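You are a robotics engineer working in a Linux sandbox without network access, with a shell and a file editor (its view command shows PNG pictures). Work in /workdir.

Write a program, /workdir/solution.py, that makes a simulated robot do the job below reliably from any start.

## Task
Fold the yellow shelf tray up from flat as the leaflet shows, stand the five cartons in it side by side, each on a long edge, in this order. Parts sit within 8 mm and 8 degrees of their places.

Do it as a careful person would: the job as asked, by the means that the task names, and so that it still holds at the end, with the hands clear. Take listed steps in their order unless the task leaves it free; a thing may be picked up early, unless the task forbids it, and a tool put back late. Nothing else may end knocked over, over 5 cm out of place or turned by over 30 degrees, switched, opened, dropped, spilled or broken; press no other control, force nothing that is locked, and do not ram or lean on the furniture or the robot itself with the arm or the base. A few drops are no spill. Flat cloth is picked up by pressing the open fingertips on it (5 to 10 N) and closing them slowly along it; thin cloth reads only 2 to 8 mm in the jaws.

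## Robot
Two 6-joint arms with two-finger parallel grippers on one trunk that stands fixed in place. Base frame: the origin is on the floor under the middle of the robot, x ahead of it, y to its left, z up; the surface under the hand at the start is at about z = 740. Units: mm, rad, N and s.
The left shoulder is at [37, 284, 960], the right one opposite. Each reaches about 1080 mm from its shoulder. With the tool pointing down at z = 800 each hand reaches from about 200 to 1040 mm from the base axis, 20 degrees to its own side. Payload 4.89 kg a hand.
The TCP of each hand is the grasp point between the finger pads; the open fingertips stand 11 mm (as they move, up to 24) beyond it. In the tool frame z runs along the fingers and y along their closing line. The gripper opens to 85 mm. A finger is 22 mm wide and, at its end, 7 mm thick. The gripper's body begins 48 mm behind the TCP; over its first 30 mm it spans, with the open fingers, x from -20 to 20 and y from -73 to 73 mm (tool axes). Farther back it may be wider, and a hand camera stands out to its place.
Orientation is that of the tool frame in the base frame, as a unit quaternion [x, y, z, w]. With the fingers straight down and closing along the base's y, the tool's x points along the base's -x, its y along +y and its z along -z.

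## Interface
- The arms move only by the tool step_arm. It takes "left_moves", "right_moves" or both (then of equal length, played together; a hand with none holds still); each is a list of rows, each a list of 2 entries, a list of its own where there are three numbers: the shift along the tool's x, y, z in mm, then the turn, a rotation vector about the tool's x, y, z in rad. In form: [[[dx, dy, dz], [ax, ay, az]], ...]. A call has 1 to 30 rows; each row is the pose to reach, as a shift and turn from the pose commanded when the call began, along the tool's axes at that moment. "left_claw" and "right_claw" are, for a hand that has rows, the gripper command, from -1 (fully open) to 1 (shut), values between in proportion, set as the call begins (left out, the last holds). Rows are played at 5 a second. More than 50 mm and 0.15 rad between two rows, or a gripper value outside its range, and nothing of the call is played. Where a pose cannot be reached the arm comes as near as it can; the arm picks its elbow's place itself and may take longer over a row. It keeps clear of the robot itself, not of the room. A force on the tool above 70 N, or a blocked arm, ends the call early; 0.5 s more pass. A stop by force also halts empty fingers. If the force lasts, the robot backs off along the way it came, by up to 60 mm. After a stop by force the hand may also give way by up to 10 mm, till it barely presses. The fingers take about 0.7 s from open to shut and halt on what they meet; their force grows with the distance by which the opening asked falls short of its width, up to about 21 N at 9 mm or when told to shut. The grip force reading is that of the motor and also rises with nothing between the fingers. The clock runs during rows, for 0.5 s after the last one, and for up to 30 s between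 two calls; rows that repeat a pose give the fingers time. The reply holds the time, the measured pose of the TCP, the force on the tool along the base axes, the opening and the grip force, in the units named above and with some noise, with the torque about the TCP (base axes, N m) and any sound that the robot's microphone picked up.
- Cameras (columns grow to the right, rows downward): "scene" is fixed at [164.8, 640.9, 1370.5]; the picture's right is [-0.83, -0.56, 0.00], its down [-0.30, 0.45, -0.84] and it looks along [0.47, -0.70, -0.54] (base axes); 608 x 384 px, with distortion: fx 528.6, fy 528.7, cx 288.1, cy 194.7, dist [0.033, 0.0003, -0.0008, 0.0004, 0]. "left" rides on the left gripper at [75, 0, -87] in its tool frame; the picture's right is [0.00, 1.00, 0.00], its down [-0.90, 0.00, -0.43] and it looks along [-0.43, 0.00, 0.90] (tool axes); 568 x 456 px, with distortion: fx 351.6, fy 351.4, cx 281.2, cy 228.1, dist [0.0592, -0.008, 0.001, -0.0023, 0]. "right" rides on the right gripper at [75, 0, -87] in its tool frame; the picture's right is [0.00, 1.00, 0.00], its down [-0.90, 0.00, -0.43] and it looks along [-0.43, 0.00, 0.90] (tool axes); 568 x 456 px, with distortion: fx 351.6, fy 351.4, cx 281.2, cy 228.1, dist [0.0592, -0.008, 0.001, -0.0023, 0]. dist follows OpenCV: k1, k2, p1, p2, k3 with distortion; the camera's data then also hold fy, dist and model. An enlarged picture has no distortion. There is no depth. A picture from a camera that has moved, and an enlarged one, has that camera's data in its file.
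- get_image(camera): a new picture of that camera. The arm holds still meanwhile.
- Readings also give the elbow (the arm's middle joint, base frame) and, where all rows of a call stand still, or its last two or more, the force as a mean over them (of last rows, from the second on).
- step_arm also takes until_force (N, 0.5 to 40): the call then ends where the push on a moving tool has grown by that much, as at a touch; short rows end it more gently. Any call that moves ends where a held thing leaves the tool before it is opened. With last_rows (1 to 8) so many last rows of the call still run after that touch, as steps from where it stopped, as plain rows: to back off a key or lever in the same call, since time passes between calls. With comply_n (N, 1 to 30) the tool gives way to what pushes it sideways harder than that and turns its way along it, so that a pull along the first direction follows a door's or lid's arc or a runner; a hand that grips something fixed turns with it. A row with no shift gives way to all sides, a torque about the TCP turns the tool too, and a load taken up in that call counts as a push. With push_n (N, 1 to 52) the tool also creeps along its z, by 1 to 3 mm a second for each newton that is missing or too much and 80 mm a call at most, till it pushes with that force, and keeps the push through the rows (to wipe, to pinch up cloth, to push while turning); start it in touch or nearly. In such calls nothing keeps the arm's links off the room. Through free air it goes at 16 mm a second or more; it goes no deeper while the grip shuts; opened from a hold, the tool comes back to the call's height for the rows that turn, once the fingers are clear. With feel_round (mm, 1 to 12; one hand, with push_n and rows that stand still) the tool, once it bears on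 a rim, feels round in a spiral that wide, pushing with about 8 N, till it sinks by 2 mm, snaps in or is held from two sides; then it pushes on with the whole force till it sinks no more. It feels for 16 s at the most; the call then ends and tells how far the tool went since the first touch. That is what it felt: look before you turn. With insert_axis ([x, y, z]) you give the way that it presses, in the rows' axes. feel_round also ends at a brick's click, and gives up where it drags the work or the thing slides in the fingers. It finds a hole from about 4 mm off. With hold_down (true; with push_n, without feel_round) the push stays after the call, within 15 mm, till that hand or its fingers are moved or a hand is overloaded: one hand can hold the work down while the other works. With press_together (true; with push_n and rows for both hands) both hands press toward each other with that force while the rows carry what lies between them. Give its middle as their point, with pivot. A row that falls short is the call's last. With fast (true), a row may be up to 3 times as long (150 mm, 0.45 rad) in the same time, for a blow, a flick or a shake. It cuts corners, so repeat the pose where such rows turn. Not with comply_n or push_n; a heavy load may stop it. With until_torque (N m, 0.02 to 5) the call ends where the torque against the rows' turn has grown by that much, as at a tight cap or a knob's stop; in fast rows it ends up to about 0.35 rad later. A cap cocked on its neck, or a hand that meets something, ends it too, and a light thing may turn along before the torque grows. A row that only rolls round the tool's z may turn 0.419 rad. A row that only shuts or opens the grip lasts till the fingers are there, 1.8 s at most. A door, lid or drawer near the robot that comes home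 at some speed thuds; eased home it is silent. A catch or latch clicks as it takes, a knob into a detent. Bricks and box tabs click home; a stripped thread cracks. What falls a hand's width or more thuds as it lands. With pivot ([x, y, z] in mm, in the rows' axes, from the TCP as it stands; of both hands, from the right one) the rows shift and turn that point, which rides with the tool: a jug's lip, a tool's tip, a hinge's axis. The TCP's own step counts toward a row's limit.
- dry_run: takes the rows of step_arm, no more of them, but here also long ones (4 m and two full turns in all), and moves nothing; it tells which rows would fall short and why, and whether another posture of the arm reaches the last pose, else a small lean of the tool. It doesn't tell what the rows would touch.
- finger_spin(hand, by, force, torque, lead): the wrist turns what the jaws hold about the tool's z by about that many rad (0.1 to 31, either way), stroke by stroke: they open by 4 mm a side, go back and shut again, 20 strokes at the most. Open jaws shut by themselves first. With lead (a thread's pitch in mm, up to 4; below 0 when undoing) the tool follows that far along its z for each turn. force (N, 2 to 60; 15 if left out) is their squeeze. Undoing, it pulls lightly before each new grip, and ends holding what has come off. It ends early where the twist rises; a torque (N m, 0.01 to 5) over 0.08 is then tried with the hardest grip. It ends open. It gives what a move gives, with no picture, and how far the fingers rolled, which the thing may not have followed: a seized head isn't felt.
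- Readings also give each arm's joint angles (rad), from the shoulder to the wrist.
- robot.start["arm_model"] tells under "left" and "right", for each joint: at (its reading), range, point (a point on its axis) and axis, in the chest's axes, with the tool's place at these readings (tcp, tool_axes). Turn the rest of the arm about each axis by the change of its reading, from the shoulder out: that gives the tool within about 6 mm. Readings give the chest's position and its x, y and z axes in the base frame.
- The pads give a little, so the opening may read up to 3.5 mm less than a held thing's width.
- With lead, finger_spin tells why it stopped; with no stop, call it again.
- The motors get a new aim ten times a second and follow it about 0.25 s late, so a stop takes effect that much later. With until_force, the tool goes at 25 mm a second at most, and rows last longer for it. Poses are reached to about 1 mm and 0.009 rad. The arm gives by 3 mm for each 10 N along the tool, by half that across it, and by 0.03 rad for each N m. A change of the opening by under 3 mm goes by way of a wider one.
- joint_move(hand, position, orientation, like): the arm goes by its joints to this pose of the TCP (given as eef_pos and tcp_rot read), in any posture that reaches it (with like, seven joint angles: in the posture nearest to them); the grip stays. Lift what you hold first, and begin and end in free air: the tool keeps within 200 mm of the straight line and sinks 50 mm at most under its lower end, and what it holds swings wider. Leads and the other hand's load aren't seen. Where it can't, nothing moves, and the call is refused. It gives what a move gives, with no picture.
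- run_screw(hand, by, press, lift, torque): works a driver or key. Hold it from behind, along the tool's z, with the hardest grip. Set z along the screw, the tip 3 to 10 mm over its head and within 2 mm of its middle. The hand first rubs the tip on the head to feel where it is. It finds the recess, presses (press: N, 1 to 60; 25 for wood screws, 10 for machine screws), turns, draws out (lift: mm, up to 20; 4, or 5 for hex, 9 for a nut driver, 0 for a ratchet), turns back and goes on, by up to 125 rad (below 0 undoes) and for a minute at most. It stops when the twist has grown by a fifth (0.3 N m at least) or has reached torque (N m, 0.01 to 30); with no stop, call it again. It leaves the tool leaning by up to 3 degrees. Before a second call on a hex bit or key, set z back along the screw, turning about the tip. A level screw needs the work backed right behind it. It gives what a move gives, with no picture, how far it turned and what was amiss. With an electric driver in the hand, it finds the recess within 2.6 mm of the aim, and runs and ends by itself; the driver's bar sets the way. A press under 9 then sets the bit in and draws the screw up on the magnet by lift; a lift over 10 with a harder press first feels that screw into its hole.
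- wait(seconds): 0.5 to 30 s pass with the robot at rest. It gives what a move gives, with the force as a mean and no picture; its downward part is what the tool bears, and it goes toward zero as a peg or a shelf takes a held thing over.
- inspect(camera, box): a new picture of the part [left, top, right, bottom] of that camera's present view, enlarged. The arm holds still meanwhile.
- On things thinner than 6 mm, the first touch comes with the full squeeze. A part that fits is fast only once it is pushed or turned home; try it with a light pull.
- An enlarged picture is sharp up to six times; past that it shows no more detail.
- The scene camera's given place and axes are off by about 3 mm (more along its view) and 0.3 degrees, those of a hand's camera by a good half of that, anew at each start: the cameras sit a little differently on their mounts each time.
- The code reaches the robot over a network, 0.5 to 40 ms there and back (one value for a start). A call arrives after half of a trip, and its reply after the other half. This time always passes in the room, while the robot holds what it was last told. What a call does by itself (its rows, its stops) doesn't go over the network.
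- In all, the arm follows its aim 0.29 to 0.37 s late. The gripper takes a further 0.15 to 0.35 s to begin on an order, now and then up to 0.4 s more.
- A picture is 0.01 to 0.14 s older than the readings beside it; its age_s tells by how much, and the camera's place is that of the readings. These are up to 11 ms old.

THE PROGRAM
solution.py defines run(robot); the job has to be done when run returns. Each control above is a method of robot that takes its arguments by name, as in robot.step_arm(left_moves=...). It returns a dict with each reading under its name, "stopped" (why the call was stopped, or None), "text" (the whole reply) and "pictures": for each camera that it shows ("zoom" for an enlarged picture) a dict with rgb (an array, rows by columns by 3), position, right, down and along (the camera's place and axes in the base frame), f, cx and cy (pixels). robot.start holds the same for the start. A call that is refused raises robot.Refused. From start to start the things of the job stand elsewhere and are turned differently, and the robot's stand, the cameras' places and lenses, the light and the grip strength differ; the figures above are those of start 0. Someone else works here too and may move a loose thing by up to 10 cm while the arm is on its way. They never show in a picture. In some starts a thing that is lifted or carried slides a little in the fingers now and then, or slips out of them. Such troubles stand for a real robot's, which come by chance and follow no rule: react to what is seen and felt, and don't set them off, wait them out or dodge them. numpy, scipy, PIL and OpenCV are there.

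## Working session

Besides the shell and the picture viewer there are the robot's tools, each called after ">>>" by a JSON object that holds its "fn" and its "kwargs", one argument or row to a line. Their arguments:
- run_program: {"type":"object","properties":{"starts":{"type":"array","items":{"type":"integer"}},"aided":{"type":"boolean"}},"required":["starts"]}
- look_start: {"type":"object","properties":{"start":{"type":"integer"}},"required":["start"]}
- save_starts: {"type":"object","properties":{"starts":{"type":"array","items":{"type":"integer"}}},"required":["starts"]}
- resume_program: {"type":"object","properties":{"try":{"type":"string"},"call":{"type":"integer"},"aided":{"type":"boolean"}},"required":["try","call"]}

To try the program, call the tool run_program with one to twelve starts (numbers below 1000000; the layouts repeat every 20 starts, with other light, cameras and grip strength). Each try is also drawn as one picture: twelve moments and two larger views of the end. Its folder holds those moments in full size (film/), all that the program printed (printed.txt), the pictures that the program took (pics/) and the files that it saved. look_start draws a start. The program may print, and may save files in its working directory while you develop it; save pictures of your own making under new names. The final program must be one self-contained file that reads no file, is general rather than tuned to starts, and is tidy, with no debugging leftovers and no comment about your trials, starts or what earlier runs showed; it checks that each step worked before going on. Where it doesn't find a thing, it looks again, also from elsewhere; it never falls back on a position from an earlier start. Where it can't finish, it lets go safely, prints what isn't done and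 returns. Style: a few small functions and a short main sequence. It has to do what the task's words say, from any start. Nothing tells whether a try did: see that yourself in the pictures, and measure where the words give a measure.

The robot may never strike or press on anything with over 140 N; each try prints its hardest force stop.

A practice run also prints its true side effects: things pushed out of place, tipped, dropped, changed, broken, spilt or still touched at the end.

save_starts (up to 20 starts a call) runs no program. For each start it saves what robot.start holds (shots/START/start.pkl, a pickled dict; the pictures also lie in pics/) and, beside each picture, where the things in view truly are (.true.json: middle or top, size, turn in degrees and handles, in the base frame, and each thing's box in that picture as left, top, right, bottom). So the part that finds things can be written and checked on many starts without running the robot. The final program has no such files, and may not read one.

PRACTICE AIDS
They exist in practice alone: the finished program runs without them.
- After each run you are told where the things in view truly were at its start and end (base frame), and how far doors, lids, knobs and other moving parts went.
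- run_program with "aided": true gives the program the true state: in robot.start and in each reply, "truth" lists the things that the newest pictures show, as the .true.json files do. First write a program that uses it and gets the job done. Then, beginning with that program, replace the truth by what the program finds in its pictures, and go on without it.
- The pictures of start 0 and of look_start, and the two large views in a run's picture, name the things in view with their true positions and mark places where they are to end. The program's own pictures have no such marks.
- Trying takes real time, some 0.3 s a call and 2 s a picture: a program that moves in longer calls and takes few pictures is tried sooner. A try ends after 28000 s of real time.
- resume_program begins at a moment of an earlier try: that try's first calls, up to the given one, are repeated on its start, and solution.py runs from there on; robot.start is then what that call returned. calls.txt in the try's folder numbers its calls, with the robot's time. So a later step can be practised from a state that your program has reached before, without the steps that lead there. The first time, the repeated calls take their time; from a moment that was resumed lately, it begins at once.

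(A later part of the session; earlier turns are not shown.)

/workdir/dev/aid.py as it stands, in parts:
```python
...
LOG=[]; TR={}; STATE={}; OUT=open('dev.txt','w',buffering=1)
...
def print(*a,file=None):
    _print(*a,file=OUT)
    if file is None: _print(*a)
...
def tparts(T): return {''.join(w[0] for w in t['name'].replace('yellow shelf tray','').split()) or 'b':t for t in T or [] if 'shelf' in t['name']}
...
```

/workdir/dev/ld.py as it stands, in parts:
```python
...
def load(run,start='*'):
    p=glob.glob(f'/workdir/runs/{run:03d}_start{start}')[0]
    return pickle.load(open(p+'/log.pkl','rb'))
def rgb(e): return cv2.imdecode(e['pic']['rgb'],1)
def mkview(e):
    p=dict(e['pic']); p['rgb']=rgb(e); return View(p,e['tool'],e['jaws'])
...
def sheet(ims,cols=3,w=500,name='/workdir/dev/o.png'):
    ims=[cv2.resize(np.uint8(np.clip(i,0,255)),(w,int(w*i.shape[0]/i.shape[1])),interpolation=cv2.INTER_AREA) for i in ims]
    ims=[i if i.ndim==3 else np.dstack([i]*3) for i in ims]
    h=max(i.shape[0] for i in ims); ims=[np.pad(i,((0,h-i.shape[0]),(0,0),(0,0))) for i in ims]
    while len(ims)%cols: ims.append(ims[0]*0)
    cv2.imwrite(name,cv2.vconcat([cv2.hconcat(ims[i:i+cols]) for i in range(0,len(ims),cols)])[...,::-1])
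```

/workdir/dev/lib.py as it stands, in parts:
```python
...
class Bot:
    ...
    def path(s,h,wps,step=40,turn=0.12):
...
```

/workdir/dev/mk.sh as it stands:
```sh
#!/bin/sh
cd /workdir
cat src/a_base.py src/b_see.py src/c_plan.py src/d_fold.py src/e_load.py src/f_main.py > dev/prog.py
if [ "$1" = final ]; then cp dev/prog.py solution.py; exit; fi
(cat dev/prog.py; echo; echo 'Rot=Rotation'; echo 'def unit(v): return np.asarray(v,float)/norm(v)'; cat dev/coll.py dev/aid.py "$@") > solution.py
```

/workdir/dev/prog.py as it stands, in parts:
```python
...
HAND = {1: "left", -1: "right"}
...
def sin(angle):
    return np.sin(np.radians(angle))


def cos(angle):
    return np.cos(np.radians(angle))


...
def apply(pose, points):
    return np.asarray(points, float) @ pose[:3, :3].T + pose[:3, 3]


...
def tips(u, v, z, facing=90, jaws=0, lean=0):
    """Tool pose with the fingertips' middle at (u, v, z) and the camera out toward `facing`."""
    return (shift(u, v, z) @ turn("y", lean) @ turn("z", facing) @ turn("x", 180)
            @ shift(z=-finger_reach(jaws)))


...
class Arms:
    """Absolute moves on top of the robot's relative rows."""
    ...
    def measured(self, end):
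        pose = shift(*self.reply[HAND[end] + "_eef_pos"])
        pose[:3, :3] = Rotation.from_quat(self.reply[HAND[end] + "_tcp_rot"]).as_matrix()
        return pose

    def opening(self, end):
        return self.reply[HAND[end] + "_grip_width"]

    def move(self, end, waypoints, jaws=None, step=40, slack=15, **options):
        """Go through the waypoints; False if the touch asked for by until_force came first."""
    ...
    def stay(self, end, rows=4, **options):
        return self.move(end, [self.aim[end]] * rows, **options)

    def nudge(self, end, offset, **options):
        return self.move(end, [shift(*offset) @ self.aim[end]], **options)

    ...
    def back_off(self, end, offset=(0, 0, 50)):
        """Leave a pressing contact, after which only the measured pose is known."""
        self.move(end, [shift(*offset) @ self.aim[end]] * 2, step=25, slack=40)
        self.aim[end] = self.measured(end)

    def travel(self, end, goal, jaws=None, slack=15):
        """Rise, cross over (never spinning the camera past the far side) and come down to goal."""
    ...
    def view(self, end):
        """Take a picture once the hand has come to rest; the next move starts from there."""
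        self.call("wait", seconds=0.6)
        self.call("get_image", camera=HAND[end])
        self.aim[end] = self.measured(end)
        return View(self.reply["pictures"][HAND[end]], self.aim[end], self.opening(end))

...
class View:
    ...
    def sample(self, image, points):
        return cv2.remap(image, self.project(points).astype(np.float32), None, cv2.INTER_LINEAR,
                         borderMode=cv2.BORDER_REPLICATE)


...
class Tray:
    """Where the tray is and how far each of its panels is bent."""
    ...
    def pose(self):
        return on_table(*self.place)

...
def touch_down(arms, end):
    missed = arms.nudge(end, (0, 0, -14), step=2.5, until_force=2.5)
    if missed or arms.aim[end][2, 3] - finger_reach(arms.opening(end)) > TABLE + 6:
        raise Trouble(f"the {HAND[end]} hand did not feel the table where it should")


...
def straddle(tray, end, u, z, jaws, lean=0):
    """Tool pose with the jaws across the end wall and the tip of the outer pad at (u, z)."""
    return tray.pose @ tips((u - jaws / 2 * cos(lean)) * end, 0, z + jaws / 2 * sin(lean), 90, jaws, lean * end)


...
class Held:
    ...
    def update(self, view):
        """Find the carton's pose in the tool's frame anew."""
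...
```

View /workdir/runs/041_start49/film.png

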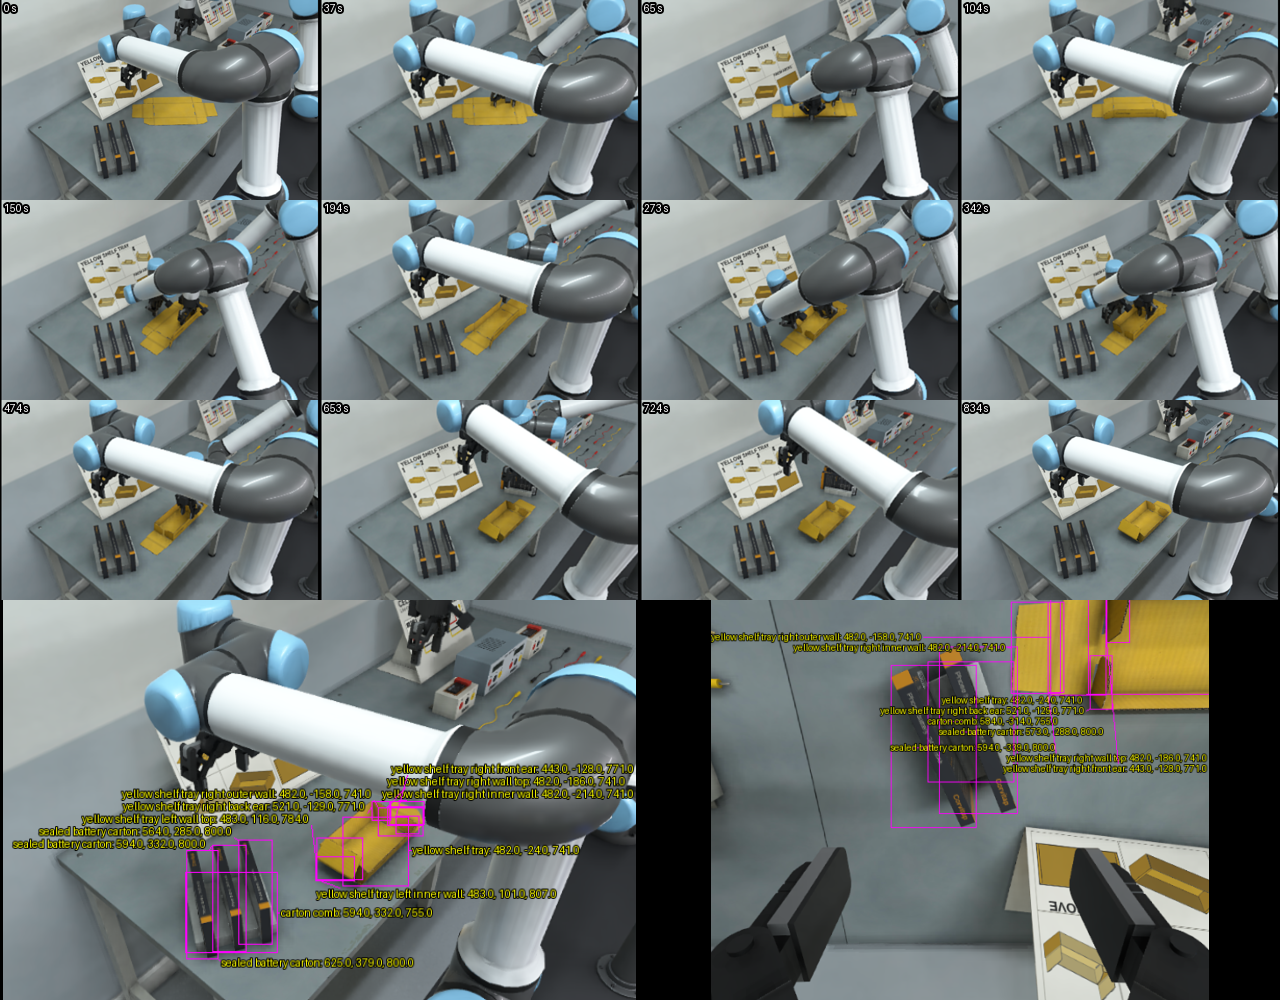

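```bash
cd /workdir; awk '$2>530 && $2<556' runs/041_start49/calls.txt; cat dev/x3.py; cat > dev/x4.py <<'E'

def tt(arms,end,label,tray,pic=True):
    f=np.array(arms.reply[HAND[end]+'_wrist_force'])@tray.pose[:3,:3]
    aim=dict(arms.aim); v=arms.view(-end); P=tparts(v.truth); v=arms.view(end); arms.aim=aim; p=apply(inv(tray.pose),arms.measured(end)[:3,3]); P.update(tparts(v.truth))
    print(label,p,f,'w',arms.opening(end),'c',arms.clicks,' '.join(f"{k}={t['now']:.0f}" for k,t in sorted(P.items()) if abs(t.get('now',0))>0.35), P['b']['centre'] if 'b' in P else '')

def run(robot):
    arms=Arms(robot); tray=Tray(); tray.place=np.array([480.9,-23,89.6]); end=1
    swing = [straddle(tray, end, 113 + 46.5 * cos(a), 62 - 46.5 * sin(a), 40, a) for a in range(0, 36, 7)]
    upright = [straddle(tray, end, 110, 37, 40, a) for a in range(35, -1, -7)]
    tt(arms,end,'start',tray)
    try:
        for i,p in enumerate(swing+upright+[straddle(tray, end, 110, 24, 40)]):
            arms.move(end,[p],jaws=40,step=7); tt(arms,end,i,tray)
    except Trouble as t: print(t); tt(arms,end,'fail',tray)
    pickle.dump(LOG,open('log.pkl','wb'))
E
dev/mk.sh dev/x4.py
```

```text
257 533.4 s step_arm
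258 540.2 s step_arm
259 544.7 s step_arm
260 546.6 s step_arm
261 551.7 s step_arm
262 552.8 s step_arm
263 554.5 s step_arm
264 555.6 s step_arm
def _run(robot):
    arms,tray=Arms(robot),Tray(); tray.place=np.array([483.6,-46.8,96.1]); tray.walls={1:90,-1:90}; tray.ears={k:90 for k in tray.ears}
    end=1; outward=tray.pose[:3,0]*end
    at = lambda u, z, facing=toward(-end): tray.pose@tips((u + 11) * end, 0, z, facing)
    arms.back_off(end, 30 * outward - (0, 0, 8)); tt(arms,end,'let go',tray)
    arms.move(end,[at(222,2),at(215,2)],step=15)
    lift_edge(arms,end,outward,6,51.5,12,34); tt(arms,end,'lift2',tray,1)
    for u,z in ((196,20),(187,32),(176,44),(163,54),(150,62),(136,68),(122,70),(112,70),(100,68),(88,56),(112,62)):
        arms.move(end,[at(u,z)],step=4); tt(arms,end,(u,z),tray)
    arms.move(end,[at(110,62,90)],step=7); tt(arms,end,'spun',tray)
    roll_inner_wall(arms,tray,end); tt(arms,end,'rolled',tray)
    lock_end(arms,tray,end); tt(arms,end,'locked',tray)
```

>>> {"fn": "resume_program", "kwargs": {
  "try": "041_start49",
  "call": 259,
  "aided": true
}}

```text
start 49: the program ran to its end; ended at 595 s after 69 calls; force stops 0; side effects: st tray is still touched; st tray left inner is still touched; picture: runs/042_start49/film.png
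truly, at the start (base frame, mm): yellow shelf tray middle [583.0, -76.0, 741.0], turned -138.0 degrees; sealed battery carton middle [625.0, 379.0, 800.0], turned -33.0 degrees; sealed battery carton middle [594.0, 332.0, 800.0], turned -33.0 degrees; sealed battery carton middle [564.0, 285.0, 800.0], turned -33.0 degrees; sealed battery carton middle [573.0, -288.0, 800.0], turned 22.0 degrees; sealed battery carton middle [594.0, -339.0, 800.0], turned 22.0 degrees; yellow shelf tray left front ear middle [626.0, 70.0, 741.0], turned to -0.0 degrees (shut 90.0, open 0.0); carton comb middle [584.0, -314.0, 755.0], turned -68.0 degrees; carton comb middle [594.0, 332.0, 755.0], turned -123.0 degrees; yellow shelf tray back wall middle [637.0, -136.0, 741.0], turned to -0.0 degrees (shut 90.0, open 0.0); yellow shelf tray left inner wall middle [724.0, 52.0, 741.0], turned to -0.0 degrees (shut 90.0, open 0.0); yellow shelf tray left wall top middle [704.0, 33.0, 741.0], turned to -0.0 degrees (shut 90.0, open 0.0); yellow shelf tray right back ear middle [540.0, -221.0, 741.0], turned to 0.0 degrees (shut 90.0, open 0.0); yellow shelf tray left outer wall middle [683.0, 14.0, 741.0], turned to 0.0 degrees (shut 90.0, open 0.0); yellow shelf tray front wall middle [529.0, -15.0, 741.0], turned to -0.0 degrees (shut 90.0, open 0.0); leaflet middle [876.0, -4.0, 873.0], turned -97.0 degrees
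truly, at the end (base frame, mm): yellow shelf tray middle [485.0, -23.0, 741.0], turned -90.0 degrees; sealed battery carton middle [625.0, 379.0, 800.0], turned -33.0 degrees; sealed battery carton middle [594.0, 332.0, 800.0], turned -33.0 degrees; sealed battery carton middle [564.0, 285.0, 800.0], turned -33.0 degrees; sealed battery carton middle [573.0, -288.0, 800.0], turned 22.0 degrees; yellow shelf tray left inner wall middle [485.0, 61.0, 776.0], turned to 27.0 degrees (shut 90.0, open 0.0); yellow shelf tray left wall top middle [485.0, 83.0, 792.0], turned to 102.2 degrees (shut 90.0, open 0.0); yellow shelf tray left outer wall middle [485.0, 85.0, 767.0], turned to 90.0 degrees (shut 90.0, open 0.0); yellow shelf tray left front ear middle [452.0, 83.0, 767.0], turned to 90.1 degrees (shut 90.0, open 0.0); yellow shelf tray right front ear middle [453.0, -126.0, 767.0], turned to 94.7 degrees (shut 90.0, open 0.0); yellow shelf tray right back ear middle [517.0, -129.0, 766.0], turned to 88.0 degrees (shut 90.0, open 0.0); yellow shelf tray right outer wall middle [485.0, -157.0, 741.0], turned to 0.2 degrees (shut 90.0, open 0.0); yellow shelf tray front wall middle [428.0, -23.0, 767.0], turned to 86.2 degrees (shut 90.0, open 0.0); yellow shelf tray back wall middle [541.0, -22.0, 767.0], turned to 88.4 degrees (shut 90.0, open 0.0); yellow shelf tray right inner wall middle [486.0, -213.0, 741.0], turned to -0.0 degrees (shut 90.0, open 0.0); carton comb middle [584.0, -314.0, 755.0], turned -68.0 degrees
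truly, parts that move: yellow shelf tray left front ear turns from 90 (shut) to 0 (open) degrees: -0 at the start, -36.7 to 156.5 on the way, 90.1 at the end; yellow shelf tray back wall turns from 90 (shut) to 0 (open) degrees: -0 at the start, -0 to 154.6 on the way, 88.4 at the end; yellow shelf tray left inner wall turns from 90 (shut) to 0 (open) degrees: -0 at the start, -0 to 27.1 on the way, 27 at the end; yellow shelf tray left wall top turns from 90 (shut) to 0 (open) degrees: -0 at the start, -0 to 102.2 on the way, 102.2 at the end; yellow shelf tray right back ear turns from 90 (shut) to 0 (open) degrees: 0 at the start, -48.8 to 148.5 on the way, 88 at the end; yellow shelf tray left outer wall turns from 90 (shut) to 0 (open) degrees: 0 at the start, 0 to 90.6 on the way, 90 at the end; yellow shelf tray front wall turns from 90 (shut) to 0 (open) degrees: -0 at the start, -0 to 151.8 on the way, 86.2 at the end; yellow shelf tray right outer wall turns from 90 (shut) to 0 (open) degrees: 0 at the start, 0 to 0.3 on the way, 0.2 at the end
start [122.2  -0.3  85.5] [-0.4  0.2  0.4] w 0.1 c 0 bw=88 fw=84 lbe=90 lfe=93 liw=7 low=77 lwt=37 rbe=88 rfe=95 [484.0, -23.0, 741.0]
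0 [139.5  -0.2  84.6] [ 0.8 -0.4 -0.2] w 40.2 c 0 bw=88 fw=84 lbe=90 lfe=93 liw=7 low=80 lwt=38 rbe=88 rfe=95 [484.0, -23.0, 741.0]
1 [142.1  -0.6  81.2] [ 0.8  1.  -0.5] w 40.2 c 0 bw=88 fw=84 lbe=90 lfe=93 liw=7 low=79 lwt=38 rbe=88 rfe=95 [484.0, -23.0, 741.0]
2 [143.9  -0.7  77.4] [ 0.5 -0.7 -0.1] w 40.2 c 0 bw=88 fw=84 lbe=90 lfe=93 liw=7 low=78 lwt=38 rbe=88 rfe=95 [485.0, -23.0, 741.0]
3 [146.3  -0.5  74. ] [0.3 0.8 0.4] w 40.2 c 0 bw=88 fw=84 lbe=90 lfe=93 liw=7 low=78 lwt=37 rbe=88 rfe=95 [485.0, -23.0, 741.0]
4 [147.3   0.1  69.8] [0.3 0.2 0.1] w 40.2 c 0 bw=88 fw=84 lbe=90 lfe=93 liw=7 low=78 lwt=36 rbe=88 rfe=95 [485.0, -23.0, 741.0]
5 [148.5  -0.2  65.2] [ 0.3 -0.5 -0.3] w 40.2 c 0 bw=88 fw=84 lbe=90 lfe=93 liw=7 low=78 lwt=36 rbe=88 rfe=95 [485.0, -23.0, 741.0]
6 [106.6  -0.3  66.9] [ 0.7 -0.1  0.8] w 40.2 c 0 bw=88 fw=84 lbe=91 lfe=93 liw=13 low=90 lwt=65 rbe=88 rfe=95 [485.0, -23.0, 741.0]
7 [103.   -0.3  66.5] [0.1 0.5 0.8] w 40.2 c 0 bw=88 fw=84 lbe=90 lfe=93 liw=14 low=90 lwt=73 rbe=88 rfe=95 [485.0, -23.0, 741.0]
8 [99.1 -1.  65.2] [-0.2  0.5  0.7] w 40.2 c 0 bw=88 fw=84 lbe=90 lfe=93 liw=13 low=90 lwt=81 rbe=88 rfe=95 [485.0, -23.0, 741.0]
9 [96.3 -0.2 63.7] [ 0.2  0.3 -0.1] w 40.2 c 0 bw=88 fw=84 lbe=90 lfe=92 liw=13 low=90 lwt=88 rbe=88 rfe=95 [485.0, -23.0, 741.0]
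10 [92.6 -0.6 61.6] [-0.7 -0.4  0.2] w 40.2 c 0 bw=88 fw=85 lbe=90 lfe=92 liw=15 low=90 lwt=92 rbe=88 rfe=95 [485.0, -23.0, 741.0]
11 [89.7  0.5 59. ] [ 0.5 -0.1  1.2] w 40.2 c 0 bw=88 fw=86 lbe=90 lfe=91 liw=16 low=90 lwt=100 rbe=88 rfe=95 [485.0, -23.0, 741.0]
12 [89.5 -0.4 46.7] [ 0.7 -0.7  1. ] w 40.2 c 0 bw=88 fw=86 lbe=90 lfe=90 liw=27 low=90 lwt=102 rbe=88 rfe=95 [485.0, -23.0, 741.0]
```

```bash
cd /workdir/dev; cat > t1.py <<'E'
from ld import *
L=load(41,49); M=load(42,49)
ims=[rgb(L[i]) for i in (37,39,40)]+[rgb(M[i]) for i in (1,13,27)]
for i in (37,38,39,40): print({k:round(t['now'],1) for k,t in tparts(L[i]['truth']).items() if 'now' in t}, tparts(L[i]['truth']).get('b',{}).get('centre'))
sheet(ims,3,600)
E
python t1.py; grep -n "roll_inner\|raise_end/fold_end/close" ../runs/0{39,41}_start*/trace.txt | grep -v "peel" | cut -d: -f1,3 | sed 's/..\/runs\///; s/\/trace.txt//; s/\/fold_end.close_end.persist//' | cut -c1-120 | head -50
```

```text
{'fw': 89.3, 'bw': 91.8, 'lfe': 92.6, 'rfe': 93.1, 'lbe': 88.9, 'rbe': 89.7, 'low': 0.2, 'row': 0.2, 'lwt': -0.1, 'rwt': -0.0} [483.0, -24.0, 741.0]
{'rfe': 93.1, 'rbe': 89.7, 'fw': 89.3, 'bw': 91.8, 'row': 0.2, 'rwt': -0.0, 'riw': -0.0, 'lfe': 92.6, 'lbe': 88.9, 'low': 0.2, 'lwt': -0.1, 'liw': -0.0} [483.0, -24.0, 741.0]
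{'rbe': 89.7, 'rfe': 93.1, 'row': 0.2, 'bw': 73.8, 'fw': 68.5, 'rwt': -0.0, 'liw': -0.0, 'lwt': -0.1, 'riw': -0.0, 'low': 0.2, 'lbe': 88.9, 'lfe': 92.6} [483.0, -24.0, 741.0]
{'liw': 43.4, 'fw': 73.2, 'bw': 74.3, 'lfe': 92.8, 'rfe': 93.0, 'lwt': 32.9, 'lbe': 89.1, 'rbe': 89.7, 'low': 52.0, 'row': 0.1} [482.0, -24.0, 741.0]
039_start46:517 left raise_end p=[532.1 152.1  85.7] f=[-0.8, 0.5, 0.7] w=0.2 c=0 g=33.5
039_start46:518 left roll_inner_wall p=[528.  168.8  85.5] f=[-0.8, 0.2, 1.5] w=40.0 c=0 g=0.2
039_start46:522 left roll_inner_wall p=[537.4 121.2  47.3] f=[0.5, -0.1, 1.2] w=40.0 c=0 g=0.1
039_start46:636 right raise_end p=[538.2 -26.1  85.2] f=[0.2, -0.3, 0.9] w=0.0 c=2 g=33.8
039_start46:637 right roll_inner_wall p=[536.6 -44.9  85.4] f=[0.3, -0.3, 1.3] w=39.8 c=2 g=0.1
039_start46:641 right roll_inner_wall p=[536.2   4.5  46.7] f=[0.8, -1.2, 2.7] w=39.8 c=2 g=0.8
039_start62:498 left raise_end p=[730.2 113.9  86.1] f=[0.0, -0.7, 0.8] w=0.0 c=0 g=22.6
039_start62:500 left roll_inner_wall p=[736.9 131.6  84.4] f=[0.5, 1.0, 0.1] w=40.1 c=0 g=0.1
039_start62:504 left roll_inner_wall p=[723.1  84.4  46.5] f=[0.7, 2.4, 1.7] w=40.4 c=0 g=1.6
039_start62:623 right raise_end p=[ 716.7 -100.    86.4] f=[0.8, -0.9, 1.9] w=0.0 c=2 g=20.5
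039_start62:624 right roll_inner_wall p=[ 718.6 -119.5   84.8] f=[0.0, 0.0, 2.8] w=39.8 c=2 g=0.6
039_start62:628 right roll_inner_wall p=[716.5 -70.6  46.1] f=[0.0, -4.0, 4.0] w=41.0 c=2 g=2.6
039_start63:584 right raise_end p=[ 499.9 -119.1   86.6] f=[0.5, -0.1, 1.0] w=0.2 c=0 g=20.5
039_start63:586 right roll_inner_wall p=[ 499.9 -139.7   83.9] f=[0.8, 0.1, 1.5] w=40.2 c=0 g=0.0
039_start63:590 right roll_inner_wall p=[499.9 -89.6  46.1] f=[1.0, 0.8, 0.0] w=40.2 c=0 g=0.2
039_start63:719 left raise_end p=[500.1  72.1  85.3] f=[-0.4, 0.7, 1.5] w=0.2 c=2 g=20.5
039_start63:720 left roll_inner_wall p=[499.9  92.2  84.9] f=[-0.2, 0.3, 0.7] w=40.0 c=2 g=0.0
039_start63:725 left roll_inner_wall p=[500.8  41.9  46.8] f=[0.2, -0.2, 0.9] w=40.0 c=2 g=0.0
039_start64:523 left raise_end p=[491.1 -17.8  86.2] f=[-0.1, 1.5, 1.1] w=0.0 c=0 g=18.3
039_start64:525 left roll_inner_wall p=[484.5   0.3  85.1] f=[0.2, 0.8, 1.3] w=40.1 c=0 g=0.1
039_start64:529 left roll_inner_wall p=[499.1 -46.8  47.2] f=[0.7, -0.3, 1.1] w=40.1 c=0 g=1.0
039_start64:621 right raise_end p=[ 564.5 -246.5   85.8] f=[0.0, -0.3, 1.3] w=0.0 c=2 g=17.0
039_start64:623 right roll_inner_wall p=[ 569.9 -265.5   83.9] f=[0.8, -1.1, 1.2] w=39.8 c=2 g=0.1
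039_start64:628 right roll_inner_wall p=[ 555.9 -218.3   46.1] f=[-1.1, 0.0, 0.2] w=39.8 c=2 g=0.5
041_start47:443 right raise_end p=[ 711.4 -145.3   85.3] f=[0.3, -0.3, 1.2] w=0.1 c=0 g=31.5
041_start47:444 right roll_inner_wall p=[ 710.6 -162.7   85.2] f=[1.2, -1.8, 0.7] w=40.0 c=0 g=0.1
041_start47:449 right roll_inner_wall p=[ 710.4 -112.8   47.7] f=[-0.2, 0.1, 1.2] w=40.0 c=0 g=0.4
041_start47:563 left raise_end p=[681.1  25.8  85.5] f=[-0.1, 0.8, 0.3] w=0.2 c=2 g=35.3
041_start47:565 left roll_inner_wall p=[680.   44.5  84.7] f=[-0.5, 0.3, 1.2] w=39.9 c=2 g=0.0
041_start47:569 left roll_inner_wall p=[680.5  -4.3  49.2] f=[0.3, 3.1, 4.2] w=40.7 c=2 g=2.4
041_start49:545 left raise_end p=[482.   97.7  85.7] f=[0.4, 0.7, 0.0] w=0.2 c=0 g=29.7
041_start49:547 left roll_inner_wall p=[482.  116.3  84.8] f=[0.1, 1.1, 0.8] w=39.6 c=0 g=0.0
041_start50:527 left raise_end p=[549.4  14.5  86. ] f=[1.2, 0.2, 0.1] w=0.0 c=0 g=29.9
041_start50:529 left roll_inner_wall p=[547.8  32.4  84.7] f=[-0.3, 0.9, 1.0] w=39.8 c=0 g=0.1
041_start50:534 left roll_inner_wall p=[548.8 -15.5  48.8] f=[0.1, 5.5, 4.5] w=40.8 c=0 g=3.6
041_start50:625 right raise_end p=[ 550.9 -226.5   85.8] f=[-0.1, -0.1, 0.8] w=0.1 c=2 g=30.8
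041_start50:626 right roll_inner_wall p=[ 548.7 -245.5   85.5] f=[0.4, -0.1, 0.5] w=40.2 c=2 g=0.0
041_start50:631 right roll_inner_wall p=[ 549.  -196.1   47. ] f=[0.8, 0.9, 1.4] w=40.2 c=2 g=0.1
```

View /workdir/dev/o.png

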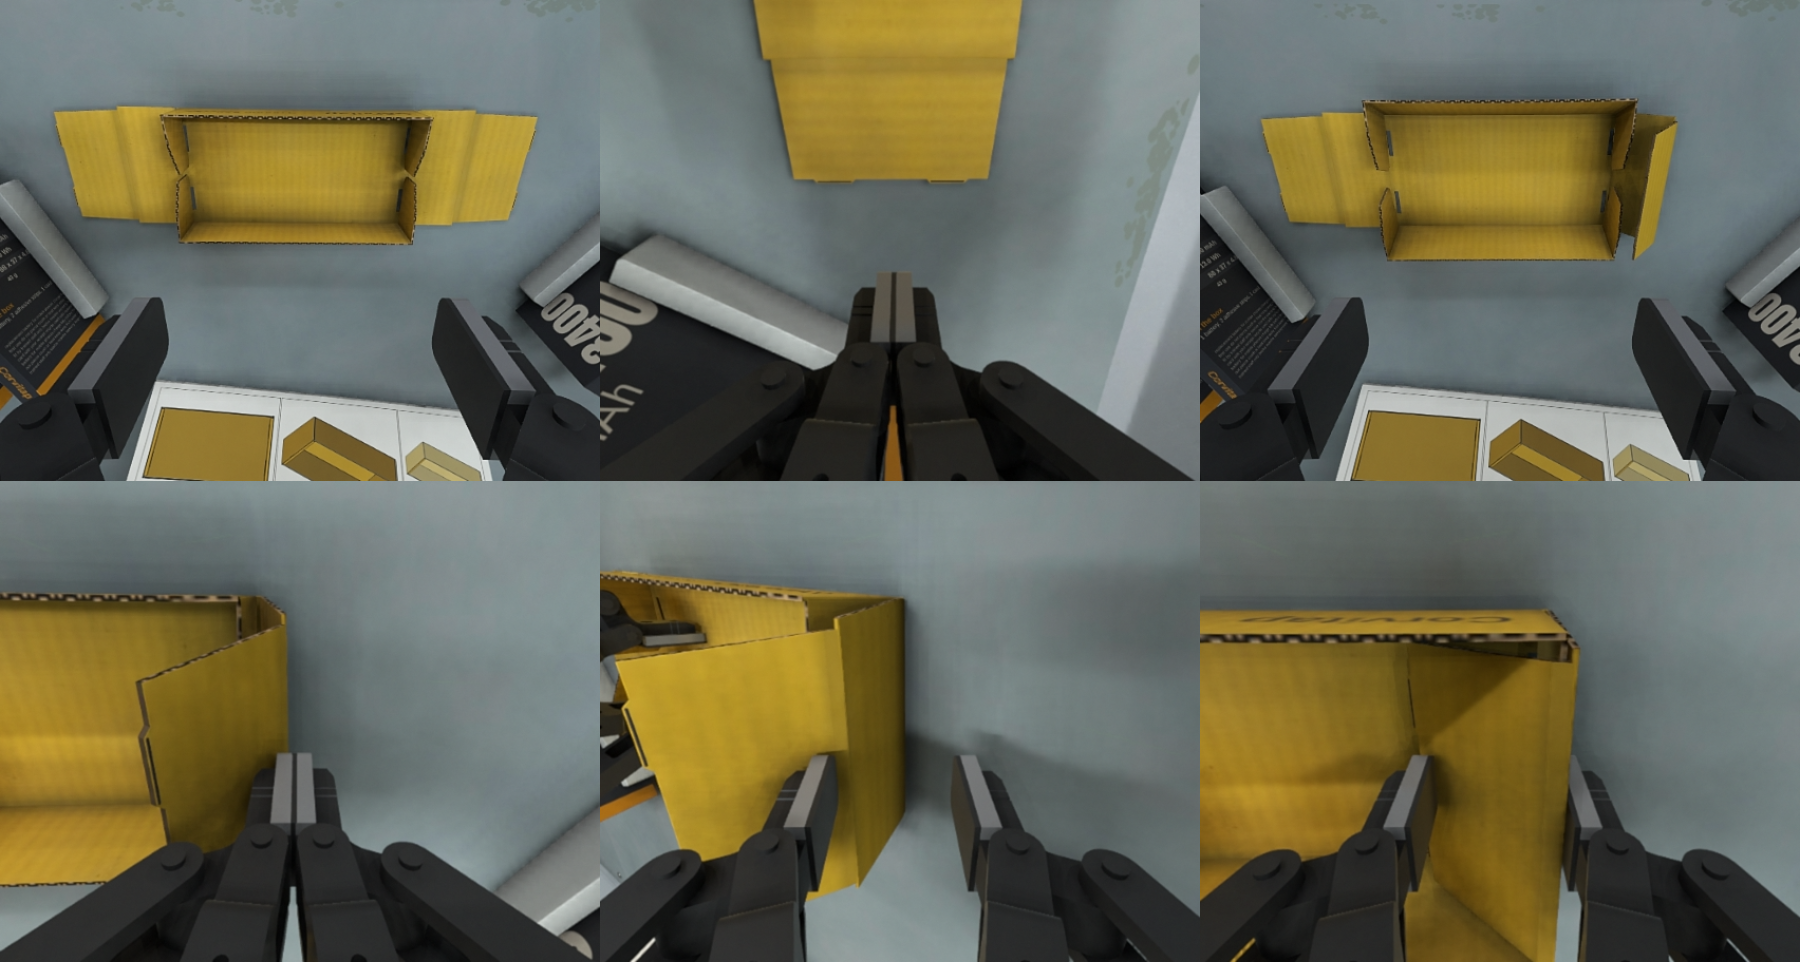

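```bash
cd /workdir/dev; cat > t1.py <<'E'
from ld import *
M=load(42,49)
print([(e['jaws'],round(e['tool'][2,3]-740,1)) for e in M[::2]])
sheet([rgb(M[0]),rgb(M[24])],2,600)
E
python t1.py; grep -h "hold_floor/fold\|back_off/fold" ../runs/041_start4[79]/trace.txt ../runs/039_start6[24]/trace.txt | grep -v "take_station\|touch_down" | cut -c1-130 | sed 's/\/persist//' | grep -v back_off
```

```text
[(34.9, np.float64(23.8)), (34.9, np.float64(23.8)), (34.9, np.float64(23.8)), (34.9, np.float64(23.8)), (34.9, np.float64(23.8)), (34.9, np.float64(23.8)), (34.9, np.float64(23.8)), (34.9, np.float64(23.8)), (34.9, np.float64(23.8)), (34.9, np.float64(23.8)), (34.9, np.float64(23.8)), (34.9, np.float64(23.8)), (34.9, np.float64(23.8)), (34.9, np.float64(23.8))]
41 right hold_floor/fold_wall/raise_wall p=[676.6 -77.4  11.9] f=[-11.7, -3.2, 34.8] w=85.5 c=0 g=2.1
119 left hold_floor/fold_wall/raise_wall p=[735.1  32.1  11.9] f=[-12.5, 2.9, 35.3] w=85.3 c=0 g=2.2
199 right hold_floor/fold_ears/turn_ears p=[708.6 -85.1  24. ] f=[-5.2, -3.5, 34.5] w=36.9 c=0 g=8.1
302 left hold_floor/fold_ears/turn_ears p=[711.7  37.9  24. ] f=[-5.6, 2.5, 34.3] w=36.8 c=0 g=7.6
403 left hold_floor/fold_end/close_end p=[712.   35.8  24.3] f=[-5.0, 4.3, 34.9] w=36.8 c=0 g=7.8
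522 right hold_floor/fold_end/close_end p=[ 681.7 -156.5   24.2] f=[-7.8, -0.7, 35.7] w=36.8 c=2 g=9.8
37 right hold_floor/fold_wall/raise_wall p=[ 560.8 -133.2   12. ] f=[-6.1, -2.1, 33.7] w=85.6 c=0 g=1.9
139 right hold_floor/fold_wall/raise_wall p=[485.8 -57.8  12.1] f=[-8.3, -4.6, 34.6] w=85.6 c=0 g=1.4
218 right hold_floor/fold_ears/turn_ears p=[515.5 -64.6  23.2] f=[-3.5, -5.0, 31.1] w=38.7 c=0 g=9.1
331 right hold_floor/fold_ears/turn_ears p=[515.5 -64.5  24. ] f=[-4.7, -4.5, 34.4] w=36.5 c=0 g=8.3
378 left hold_floor/fold_ears/turn_ears p=[513.   59.4  24.2] f=[-4.1, 6.2, 33.7] w=36.8 c=0 g=7.4
503 right hold_floor/fold_end/close_end p=[481.3 -84.   23.3] f=[-5.5, -6.4, 35.8] w=38.2 c=0 g=10.5
45 right hold_floor/fold_wall/raise_wall p=[605.8 -64.5  12.1] f=[-9.1, -5.5, 33.6] w=85.9 c=0 g=1.3
124 left hold_floor/fold_wall/raise_wall p=[607.3  59.2  11.9] f=[-6.3, 0.3, 33.6] w=85.8 c=0 g=2.2
225 right hold_floor/fold_ears/turn_ears p=[ 655.4 -103.    24.2] f=[-6.5, -1.0, 35.9] w=37.0 c=0 g=8.5
357 left hold_floor/fold_ears/turn_ears p=[712.   55.8  24. ] f=[-6.6, 3.0, 34.8] w=36.4 c=0 g=8.3
458 right hold_floor/fold_end/close_end p=[678.3 -61.   24.1] f=[-8.6, -5.6, 35.7] w=37.3 c=0 g=9.6
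581 left hold_floor/fold_end/close_end p=[716.  79.  24.] f=[-7.8, 4.4, 35.9] w=37.1 c=2 g=7.9
46 left hold_floor/fold_wall/raise_wall p=[ 575.6 -107.2   11.9] f=[-9.1, 6.6, 33.1] w=85.3 c=0 g=0.3
147 right hold_floor/fold_wall/raise_wall p=[ 577.5 -232.7   11.3] f=[-5.8, -5.5, 34.5] w=85.6 c=0 g=1.1
252 right hold_floor/fold_ears/turn_ears p=[ 555.8 -229.6   24. ] f=[-5.0, -2.2, 36.3] w=38.1 c=0 g=7.8
379 left hold_floor/fold_ears/turn_ears p=[506.7 -73.   24.1] f=[-6.4, 7.3, 34.9] w=36.9 c=0 g=6.9
482 right hold_floor/fold_end/close_end p=[ 547.2 -191.4   24. ] f=[-4.8, -2.5, 35.5] w=37.3 c=0 g=7.2
581 left hold_floor/fold_end/close_end p=[510.2 -72.   24. ] f=[-6.8, 5.7, 34.8] w=37.2 c=2 g=8.4
```

View /workdir/dev/o.png

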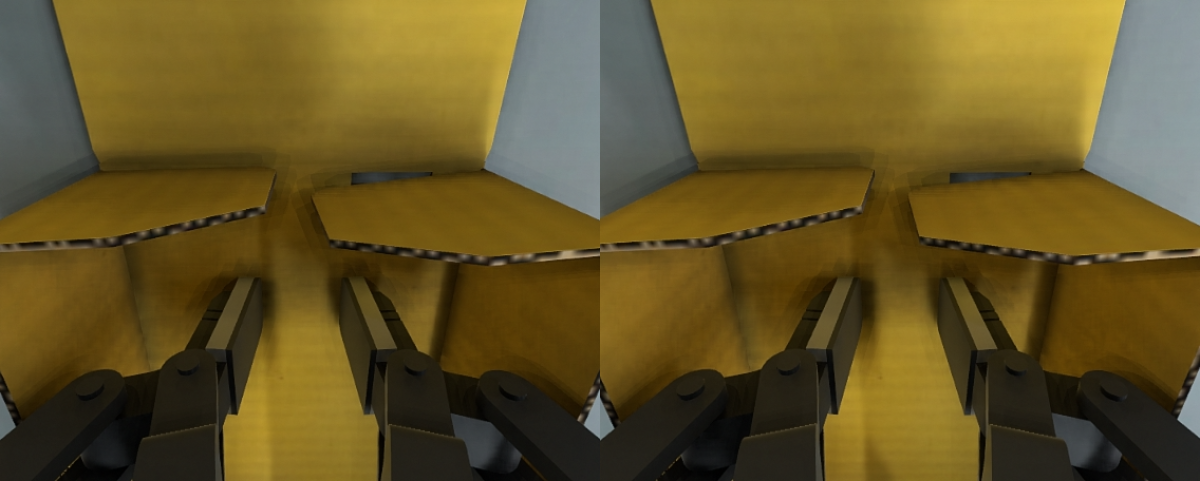

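```bash
cd /workdir; awk '$2>490 && $2<504' runs/041_start49/calls.txt; cat > dev/x4.py <<'E'

def tt(arms,end,label,tray):
    aim=dict(arms.aim); v=arms.view(end); arms.aim=aim; p=apply(inv(tray.pose),arms.measured(end)[:3,3]); P=tparts(v.truth)
    f=np.array(arms.reply[HAND[end]+'_wrist_force'])@tray.pose[:3,:3]
    print(label,p,f,'w',arms.opening(end),arms.reply[HAND[end]+'_grasp_force'],' '.join(f"{k}={t['now']:.0f}" for k,t in sorted(P.items()) if k in ('fw','bw')), P['b']['centre'] if 'b' in P else '')

def run(robot):
    arms=Arms(robot); tray=Tray(); tray.place=np.array([480.9,-23,89.6]); end=-1; tray.walls={1:90,-1:90}; tray.ears={k:90 for k in tray.ears}
    for jaws,push in ((35,35),(35,35),(35,35),(35,45),(20,45),(12,45),(0,45)):
        arms.travel(end,tray.pose@tips(-62,0,60,180,jaws),jaws); arms.move(end,[tray.pose@tips(-62,0,8,180,jaws)],step=20)
        touch_down(arms,end); arms.stay(end,5,push_n=push,hold_down=True); print(jaws,push,arms.opening(end))
        for k in range(2):
            arms.nudge(1,(0,0,20*(1-2*k)),step=3); tt(arms,end,k,tray)
        arms.back_off(end)
    pickle.dump(LOG,open('log.pkl','wb'))
E
dev/mk.sh dev/x4.py
```

```text
236 490.1 s step_arm
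237 491.3 s wait
238 491.3 s get_image
239 496.4 s step_arm
240 497.6 s wait
241 497.6 s get_image
242 499.5 s step_arm
243 501.0 s step_arm
244 503.4 s step_arm
```

>>> {"fn": "resume_program", "kwargs": {
  "try": "041_start49",
  "call": 238,
  "aided": true
}}

```text
start 49: the program ran to its end; ended at 611 s after 89 calls; force stops 0; side effects: none; picture: runs/043_start49/film.png
truly, at the start (base frame, mm): yellow shelf tray middle [583.0, -76.0, 741.0], turned -138.0 degrees; sealed battery carton middle [625.0, 379.0, 800.0], turned -33.0 degrees; sealed battery carton middle [594.0, 332.0, 800.0], turned -33.0 degrees; sealed battery carton middle [564.0, 285.0, 800.0], turned -33.0 degrees; sealed battery carton middle [573.0, -288.0, 800.0], turned 22.0 degrees; sealed battery carton middle [594.0, -339.0, 800.0], turned 22.0 degrees; yellow shelf tray left front ear middle [626.0, 70.0, 741.0], turned to -0.0 degrees (shut 90.0, open 0.0); carton comb middle [584.0, -314.0, 755.0], turned -68.0 degrees; carton comb middle [594.0, 332.0, 755.0], turned -123.0 degrees; yellow shelf tray back wall middle [637.0, -136.0, 741.0], turned to -0.0 degrees (shut 90.0, open 0.0); yellow shelf tray left inner wall middle [724.0, 52.0, 741.0], turned to -0.0 degrees (shut 90.0, open 0.0); yellow shelf tray left wall top middle [704.0, 33.0, 741.0], turned to -0.0 degrees (shut 90.0, open 0.0); yellow shelf tray right back ear middle [540.0, -221.0, 741.0], turned to 0.0 degrees (shut 90.0, open 0.0); yellow shelf tray left outer wall middle [683.0, 14.0, 741.0], turned to 0.0 degrees (shut 90.0, open 0.0); yellow shelf tray front wall middle [529.0, -15.0, 741.0], turned to -0.0 degrees (shut 90.0, open 0.0); leaflet middle [876.0, -4.0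, 873.0], turned -97.0 degrees
truly, at the end (base frame, mm): yellow shelf tray middle [485.0, -22.0, 741.0], turned -90.0 degrees; sealed battery carton middle [625.0, 379.0, 800.0], turned -33.0 degrees; sealed battery carton middle [594.0, 332.0, 800.0], turned -33.0 degrees; sealed battery carton middle [564.0, 285.0, 800.0], turned -33.0 degrees; yellow shelf tray right front ear middle [454.0, -125.0, 766.0], turned to 94.7 degrees (shut 90.0, open 0.0); yellow shelf tray right back ear middle [516.0, -128.0, 765.0], turned to 88.0 degrees (shut 90.0, open 0.0); yellow shelf tray front wall middle [430.0, -22.0, 767.0], turned to 88.8 degrees (shut 90.0, open 0.0); yellow shelf tray right outer wall middle [486.0, -156.0, 741.0], turned to 0.2 degrees (shut 90.0, open 0.0); yellow shelf tray back wall middle [540.0, -21.0, 767.0], turned to 91.8 degrees (shut 90.0, open 0.0); yellow shelf tray right wall top middle [486.0, -184.0, 741.0], turned to -0.0 degrees (shut 90.0, open 0.0); yellow shelf tray right inner wall middle [487.0, -212.0, 741.0], turned to -0.0 degrees (shut 90.0, open 0.0); yellow shelf tray left front ear middle [453.0, 82.0, 766.0], turned to 93.2 degrees (shut 90.0, open 0.0); yellow shelf tray left back ear middle [515.0, 84.0, 765.0], turned to 90.2 degrees (shut 90.0, open 0.0); yellow shelf tray left outer wall middle [485.0, 112.0, 741.0], turned to 0.1 degrees (shut 90.0, open 0.0); yellow shelf tray left wall top middle [484.0, 141.0, 741.0], turned to -0.0 degrees (shut 90.0, open 0.0); yellow shelf tray left inner wall middle [484.0, 168.0, 741.0], turned to -0.0 degrees (shut 90.0, open 0.0)
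truly, parts that move: yellow shelf tray left front ear turns from 90 (shut) to 0 (open) degrees: -0 at the start, -36.7 to 156.5 on the way, 93.2 at the end; yellow shelf tray back wall turns from 90 (shut) to 0 (open) degrees: -0 at the start, -0 to 154.6 on the way, 91.8 at the end; yellow shelf tray left inner wall turns from 90 (shut) to 0 (open) degrees: -0 at the start, -0 to -0 on the way, -0 at the end; yellow shelf tray left wall top turns from 90 (shut) to 0 (open) degrees: -0 at the start, -0 to -0 on the way, -0 at the end; yellow shelf tray right back ear turns from 90 (shut) to 0 (open) degrees: 0 at the start, -48.8 to 148.5 on the way, 88 at the end; yellow shelf tray left outer wall turns from 90 (shut) to 0 (open) degrees: 0 at the start, 0 to 0.2 on the way, 0.1 at the end; yellow shelf tray front wall turns from 90 (shut) to 0 (open) degrees: -0 at the start, -0 to 151.8 on the way, 88.8 at the end; yellow shelf tray right outer wall turns from 90 (shut) to 0 (open) degrees: 0 at the start, 0 to 0.3 on the way, 0.2 at the end
35 35 35.9
0 [-62.4  -1.4  24.4] [-4.7  4.3 35.4] w 33.7 8.3 bw=92 fw=89 [483.0, -23.0, 741.0]
1 [-62.3  -1.4  24.4] [-5.5  4.2 35.6] w 33.7 7.0 bw=92 fw=89 [484.0, -23.0, 741.0]
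35 35 36.6
0 [-62.7  -1.4  24.4] [-3.4  5.5 35.4] w 35.9 9.2 bw=92 fw=89 [484.0, -23.0, 741.0]
1 [-62.7  -1.5  24.4] [-3.3  6.1 35.7] w 35.9 8.2 bw=92 fw=89 [484.0, -23.0, 741.0]
35 35 37.1
0 [-61.5  -1.7  24.1] [-4.7  6.2 36. ] w 36.8 10.4 bw=92 fw=89 [484.0, -23.0, 741.0]
1 [-61.4  -1.8  24.2] [-4.3  7.4 35.8] w 36.8 10.0 bw=92 fw=89 [484.0, -23.0, 741.0]
35 45 36.7
0 [-61.1  -1.3  24.1] [-4.   7.1 45.3] w 36.7 11.2 bw=92 fw=89 [484.0, -22.0, 741.0]
1 [-61.   -1.5  24.1] [-4.4  7.4 45.8] w 36.7 11.6 bw=92 fw=89 [484.0, -22.0, 741.0]
20 45 21.1
0 [-62.8   0.8  25.3] [-4.2  5.5 42.5] w 21.1 6.1 bw=92 fw=89 [485.0, -22.0, 741.0]
1 [-62.8   0.7  25.3] [-3.5  5.7 42.1] w 21.1 5.2 bw=92 fw=89 [485.0, -22.0, 741.0]
12 45 13.3
0 [-62.   -0.9  25.6] [-4.6  7.3 46.5] w 13.3 5.8 bw=92 fw=89 [485.0, -22.0, 741.0]
1 [-61.9  -1.   25.6] [-4.5  8.1 45.4] w 13.3 5.6 bw=92 fw=89 [485.0, -22.0, 741.0]
0 45 0.0
0 [-62.2   0.6  25.2] [-5.2 10.5 44.9] w 0.0 27.6 bw=92 fw=89 [485.0, -22.0, 741.0]
1 [-62.1   0.4  25.2] [-7.3  8.3 43.9] w 0.0 27.8 bw=92 fw=89 [485.0, -22.0, 741.0]
```

```bash
cd /workdir; ls runs/041_start49/film; cd dev; cat > t1.py <<'E'
from ld import *
fs=sorted(glob.glob('/workdir/runs/041_start49/film/*'))
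ims=[cv2.imread(fs[i])[...,::-1] for i in (6,7)]
h,w=ims[0].shape[:2]; print(h,w)
ims=[i[int(h*.35):int(h*.8),int(w*.3):int(w*.7)] for i in ims]
L=load(41,49)
for i,e in enumerate(L):
    if 210<e['clock']<300:
        print(i,e['clock'],e['up'],{k:round(t['now'],1) for k,t in tparts(e['truth']).items() if k in('fw','bw')})
        if e['up']=='fold_ears': ims.append(rgb(e))
sheet(ims,2,700)
E
python t1.py
```

```text
00_0s.png
01_37s.png
02_65s.png
03_104s.png
04_150s.png
05_194s.png
06_273s.png
07_342s.png
08_474s.png
09_653s.png
10_724s.png
11_834s.png
400 640
19 211.9 hold_floor {'fw': 89.5, 'bw': 91.9}
20 222.9 fold_ears {'bw': 81.9, 'fw': 81.2}
21 250.3 fold_ears {'bw': 79.1, 'fw': 83.8}
22 298.7 find_tray {'fw': 79.4, 'bw': 78.6}
```

View /workdir/dev/o.png

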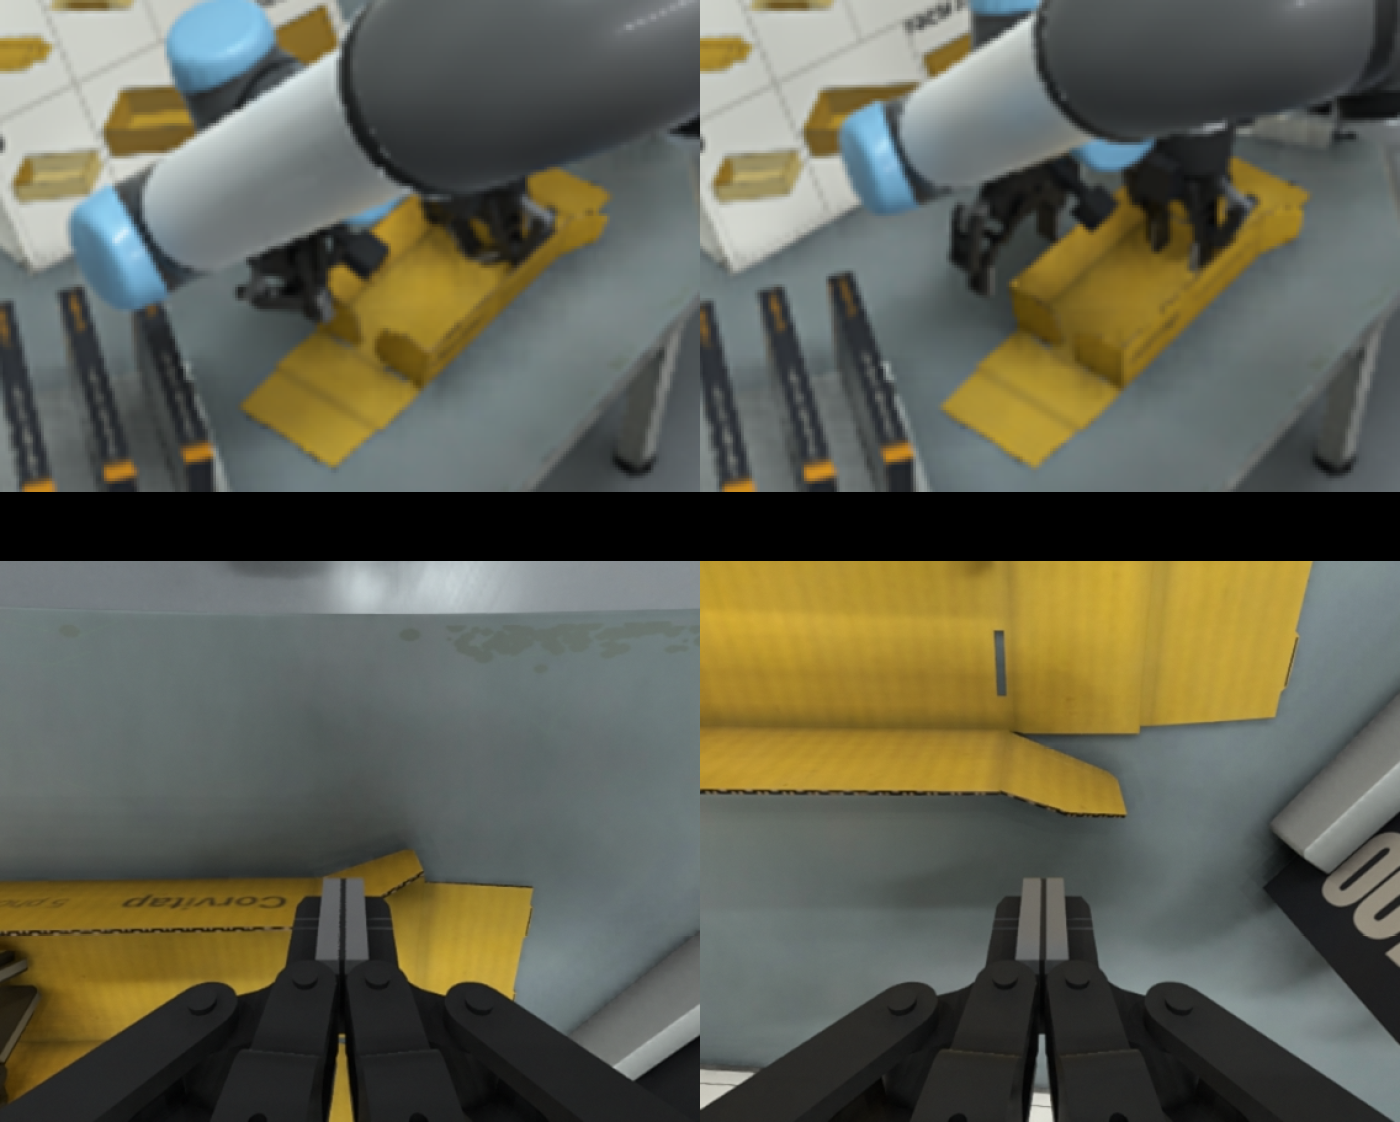

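```bash
cd /workdir/dev; cat > t1.py <<'E'
from ld import *
import os
ims=[]
for p in sorted(glob.glob('/workdir/runs/0*_start*'))[::-1]:
    if not os.path.exists(p+'/log.pkl') or p[-11:-8] not in ('041','039','038','034'): continue
    L=pickle.load(open(p+'/log.pkl','rb'))
    if len(L)<2 or L[0]['label']!='survey': continue
    x,y=np.meshgrid(np.arange(200,700,1.5),np.arange(500,-500,-1.5),indexing='ij'); g=np.dstack([x,y,x*0+740])
    a,b=[mkview(e) for e in L[:2]]
    im=np.where((y>0)[...,None],a.sample(a.rgb,g),b.sample(b.rgb,g))
    for xx in (300,350): im[int((xx-200)/1.5),::3]=(255,0,0)
    im=np.ascontiguousarray(im[::-1]); cv2.putText(im,p[-2:],(5,25),0,1,(255,255,0),2); ims.append(im)
sheet(ims[:12],3,600)
E
python t1.py
```

```text
(no output)
```

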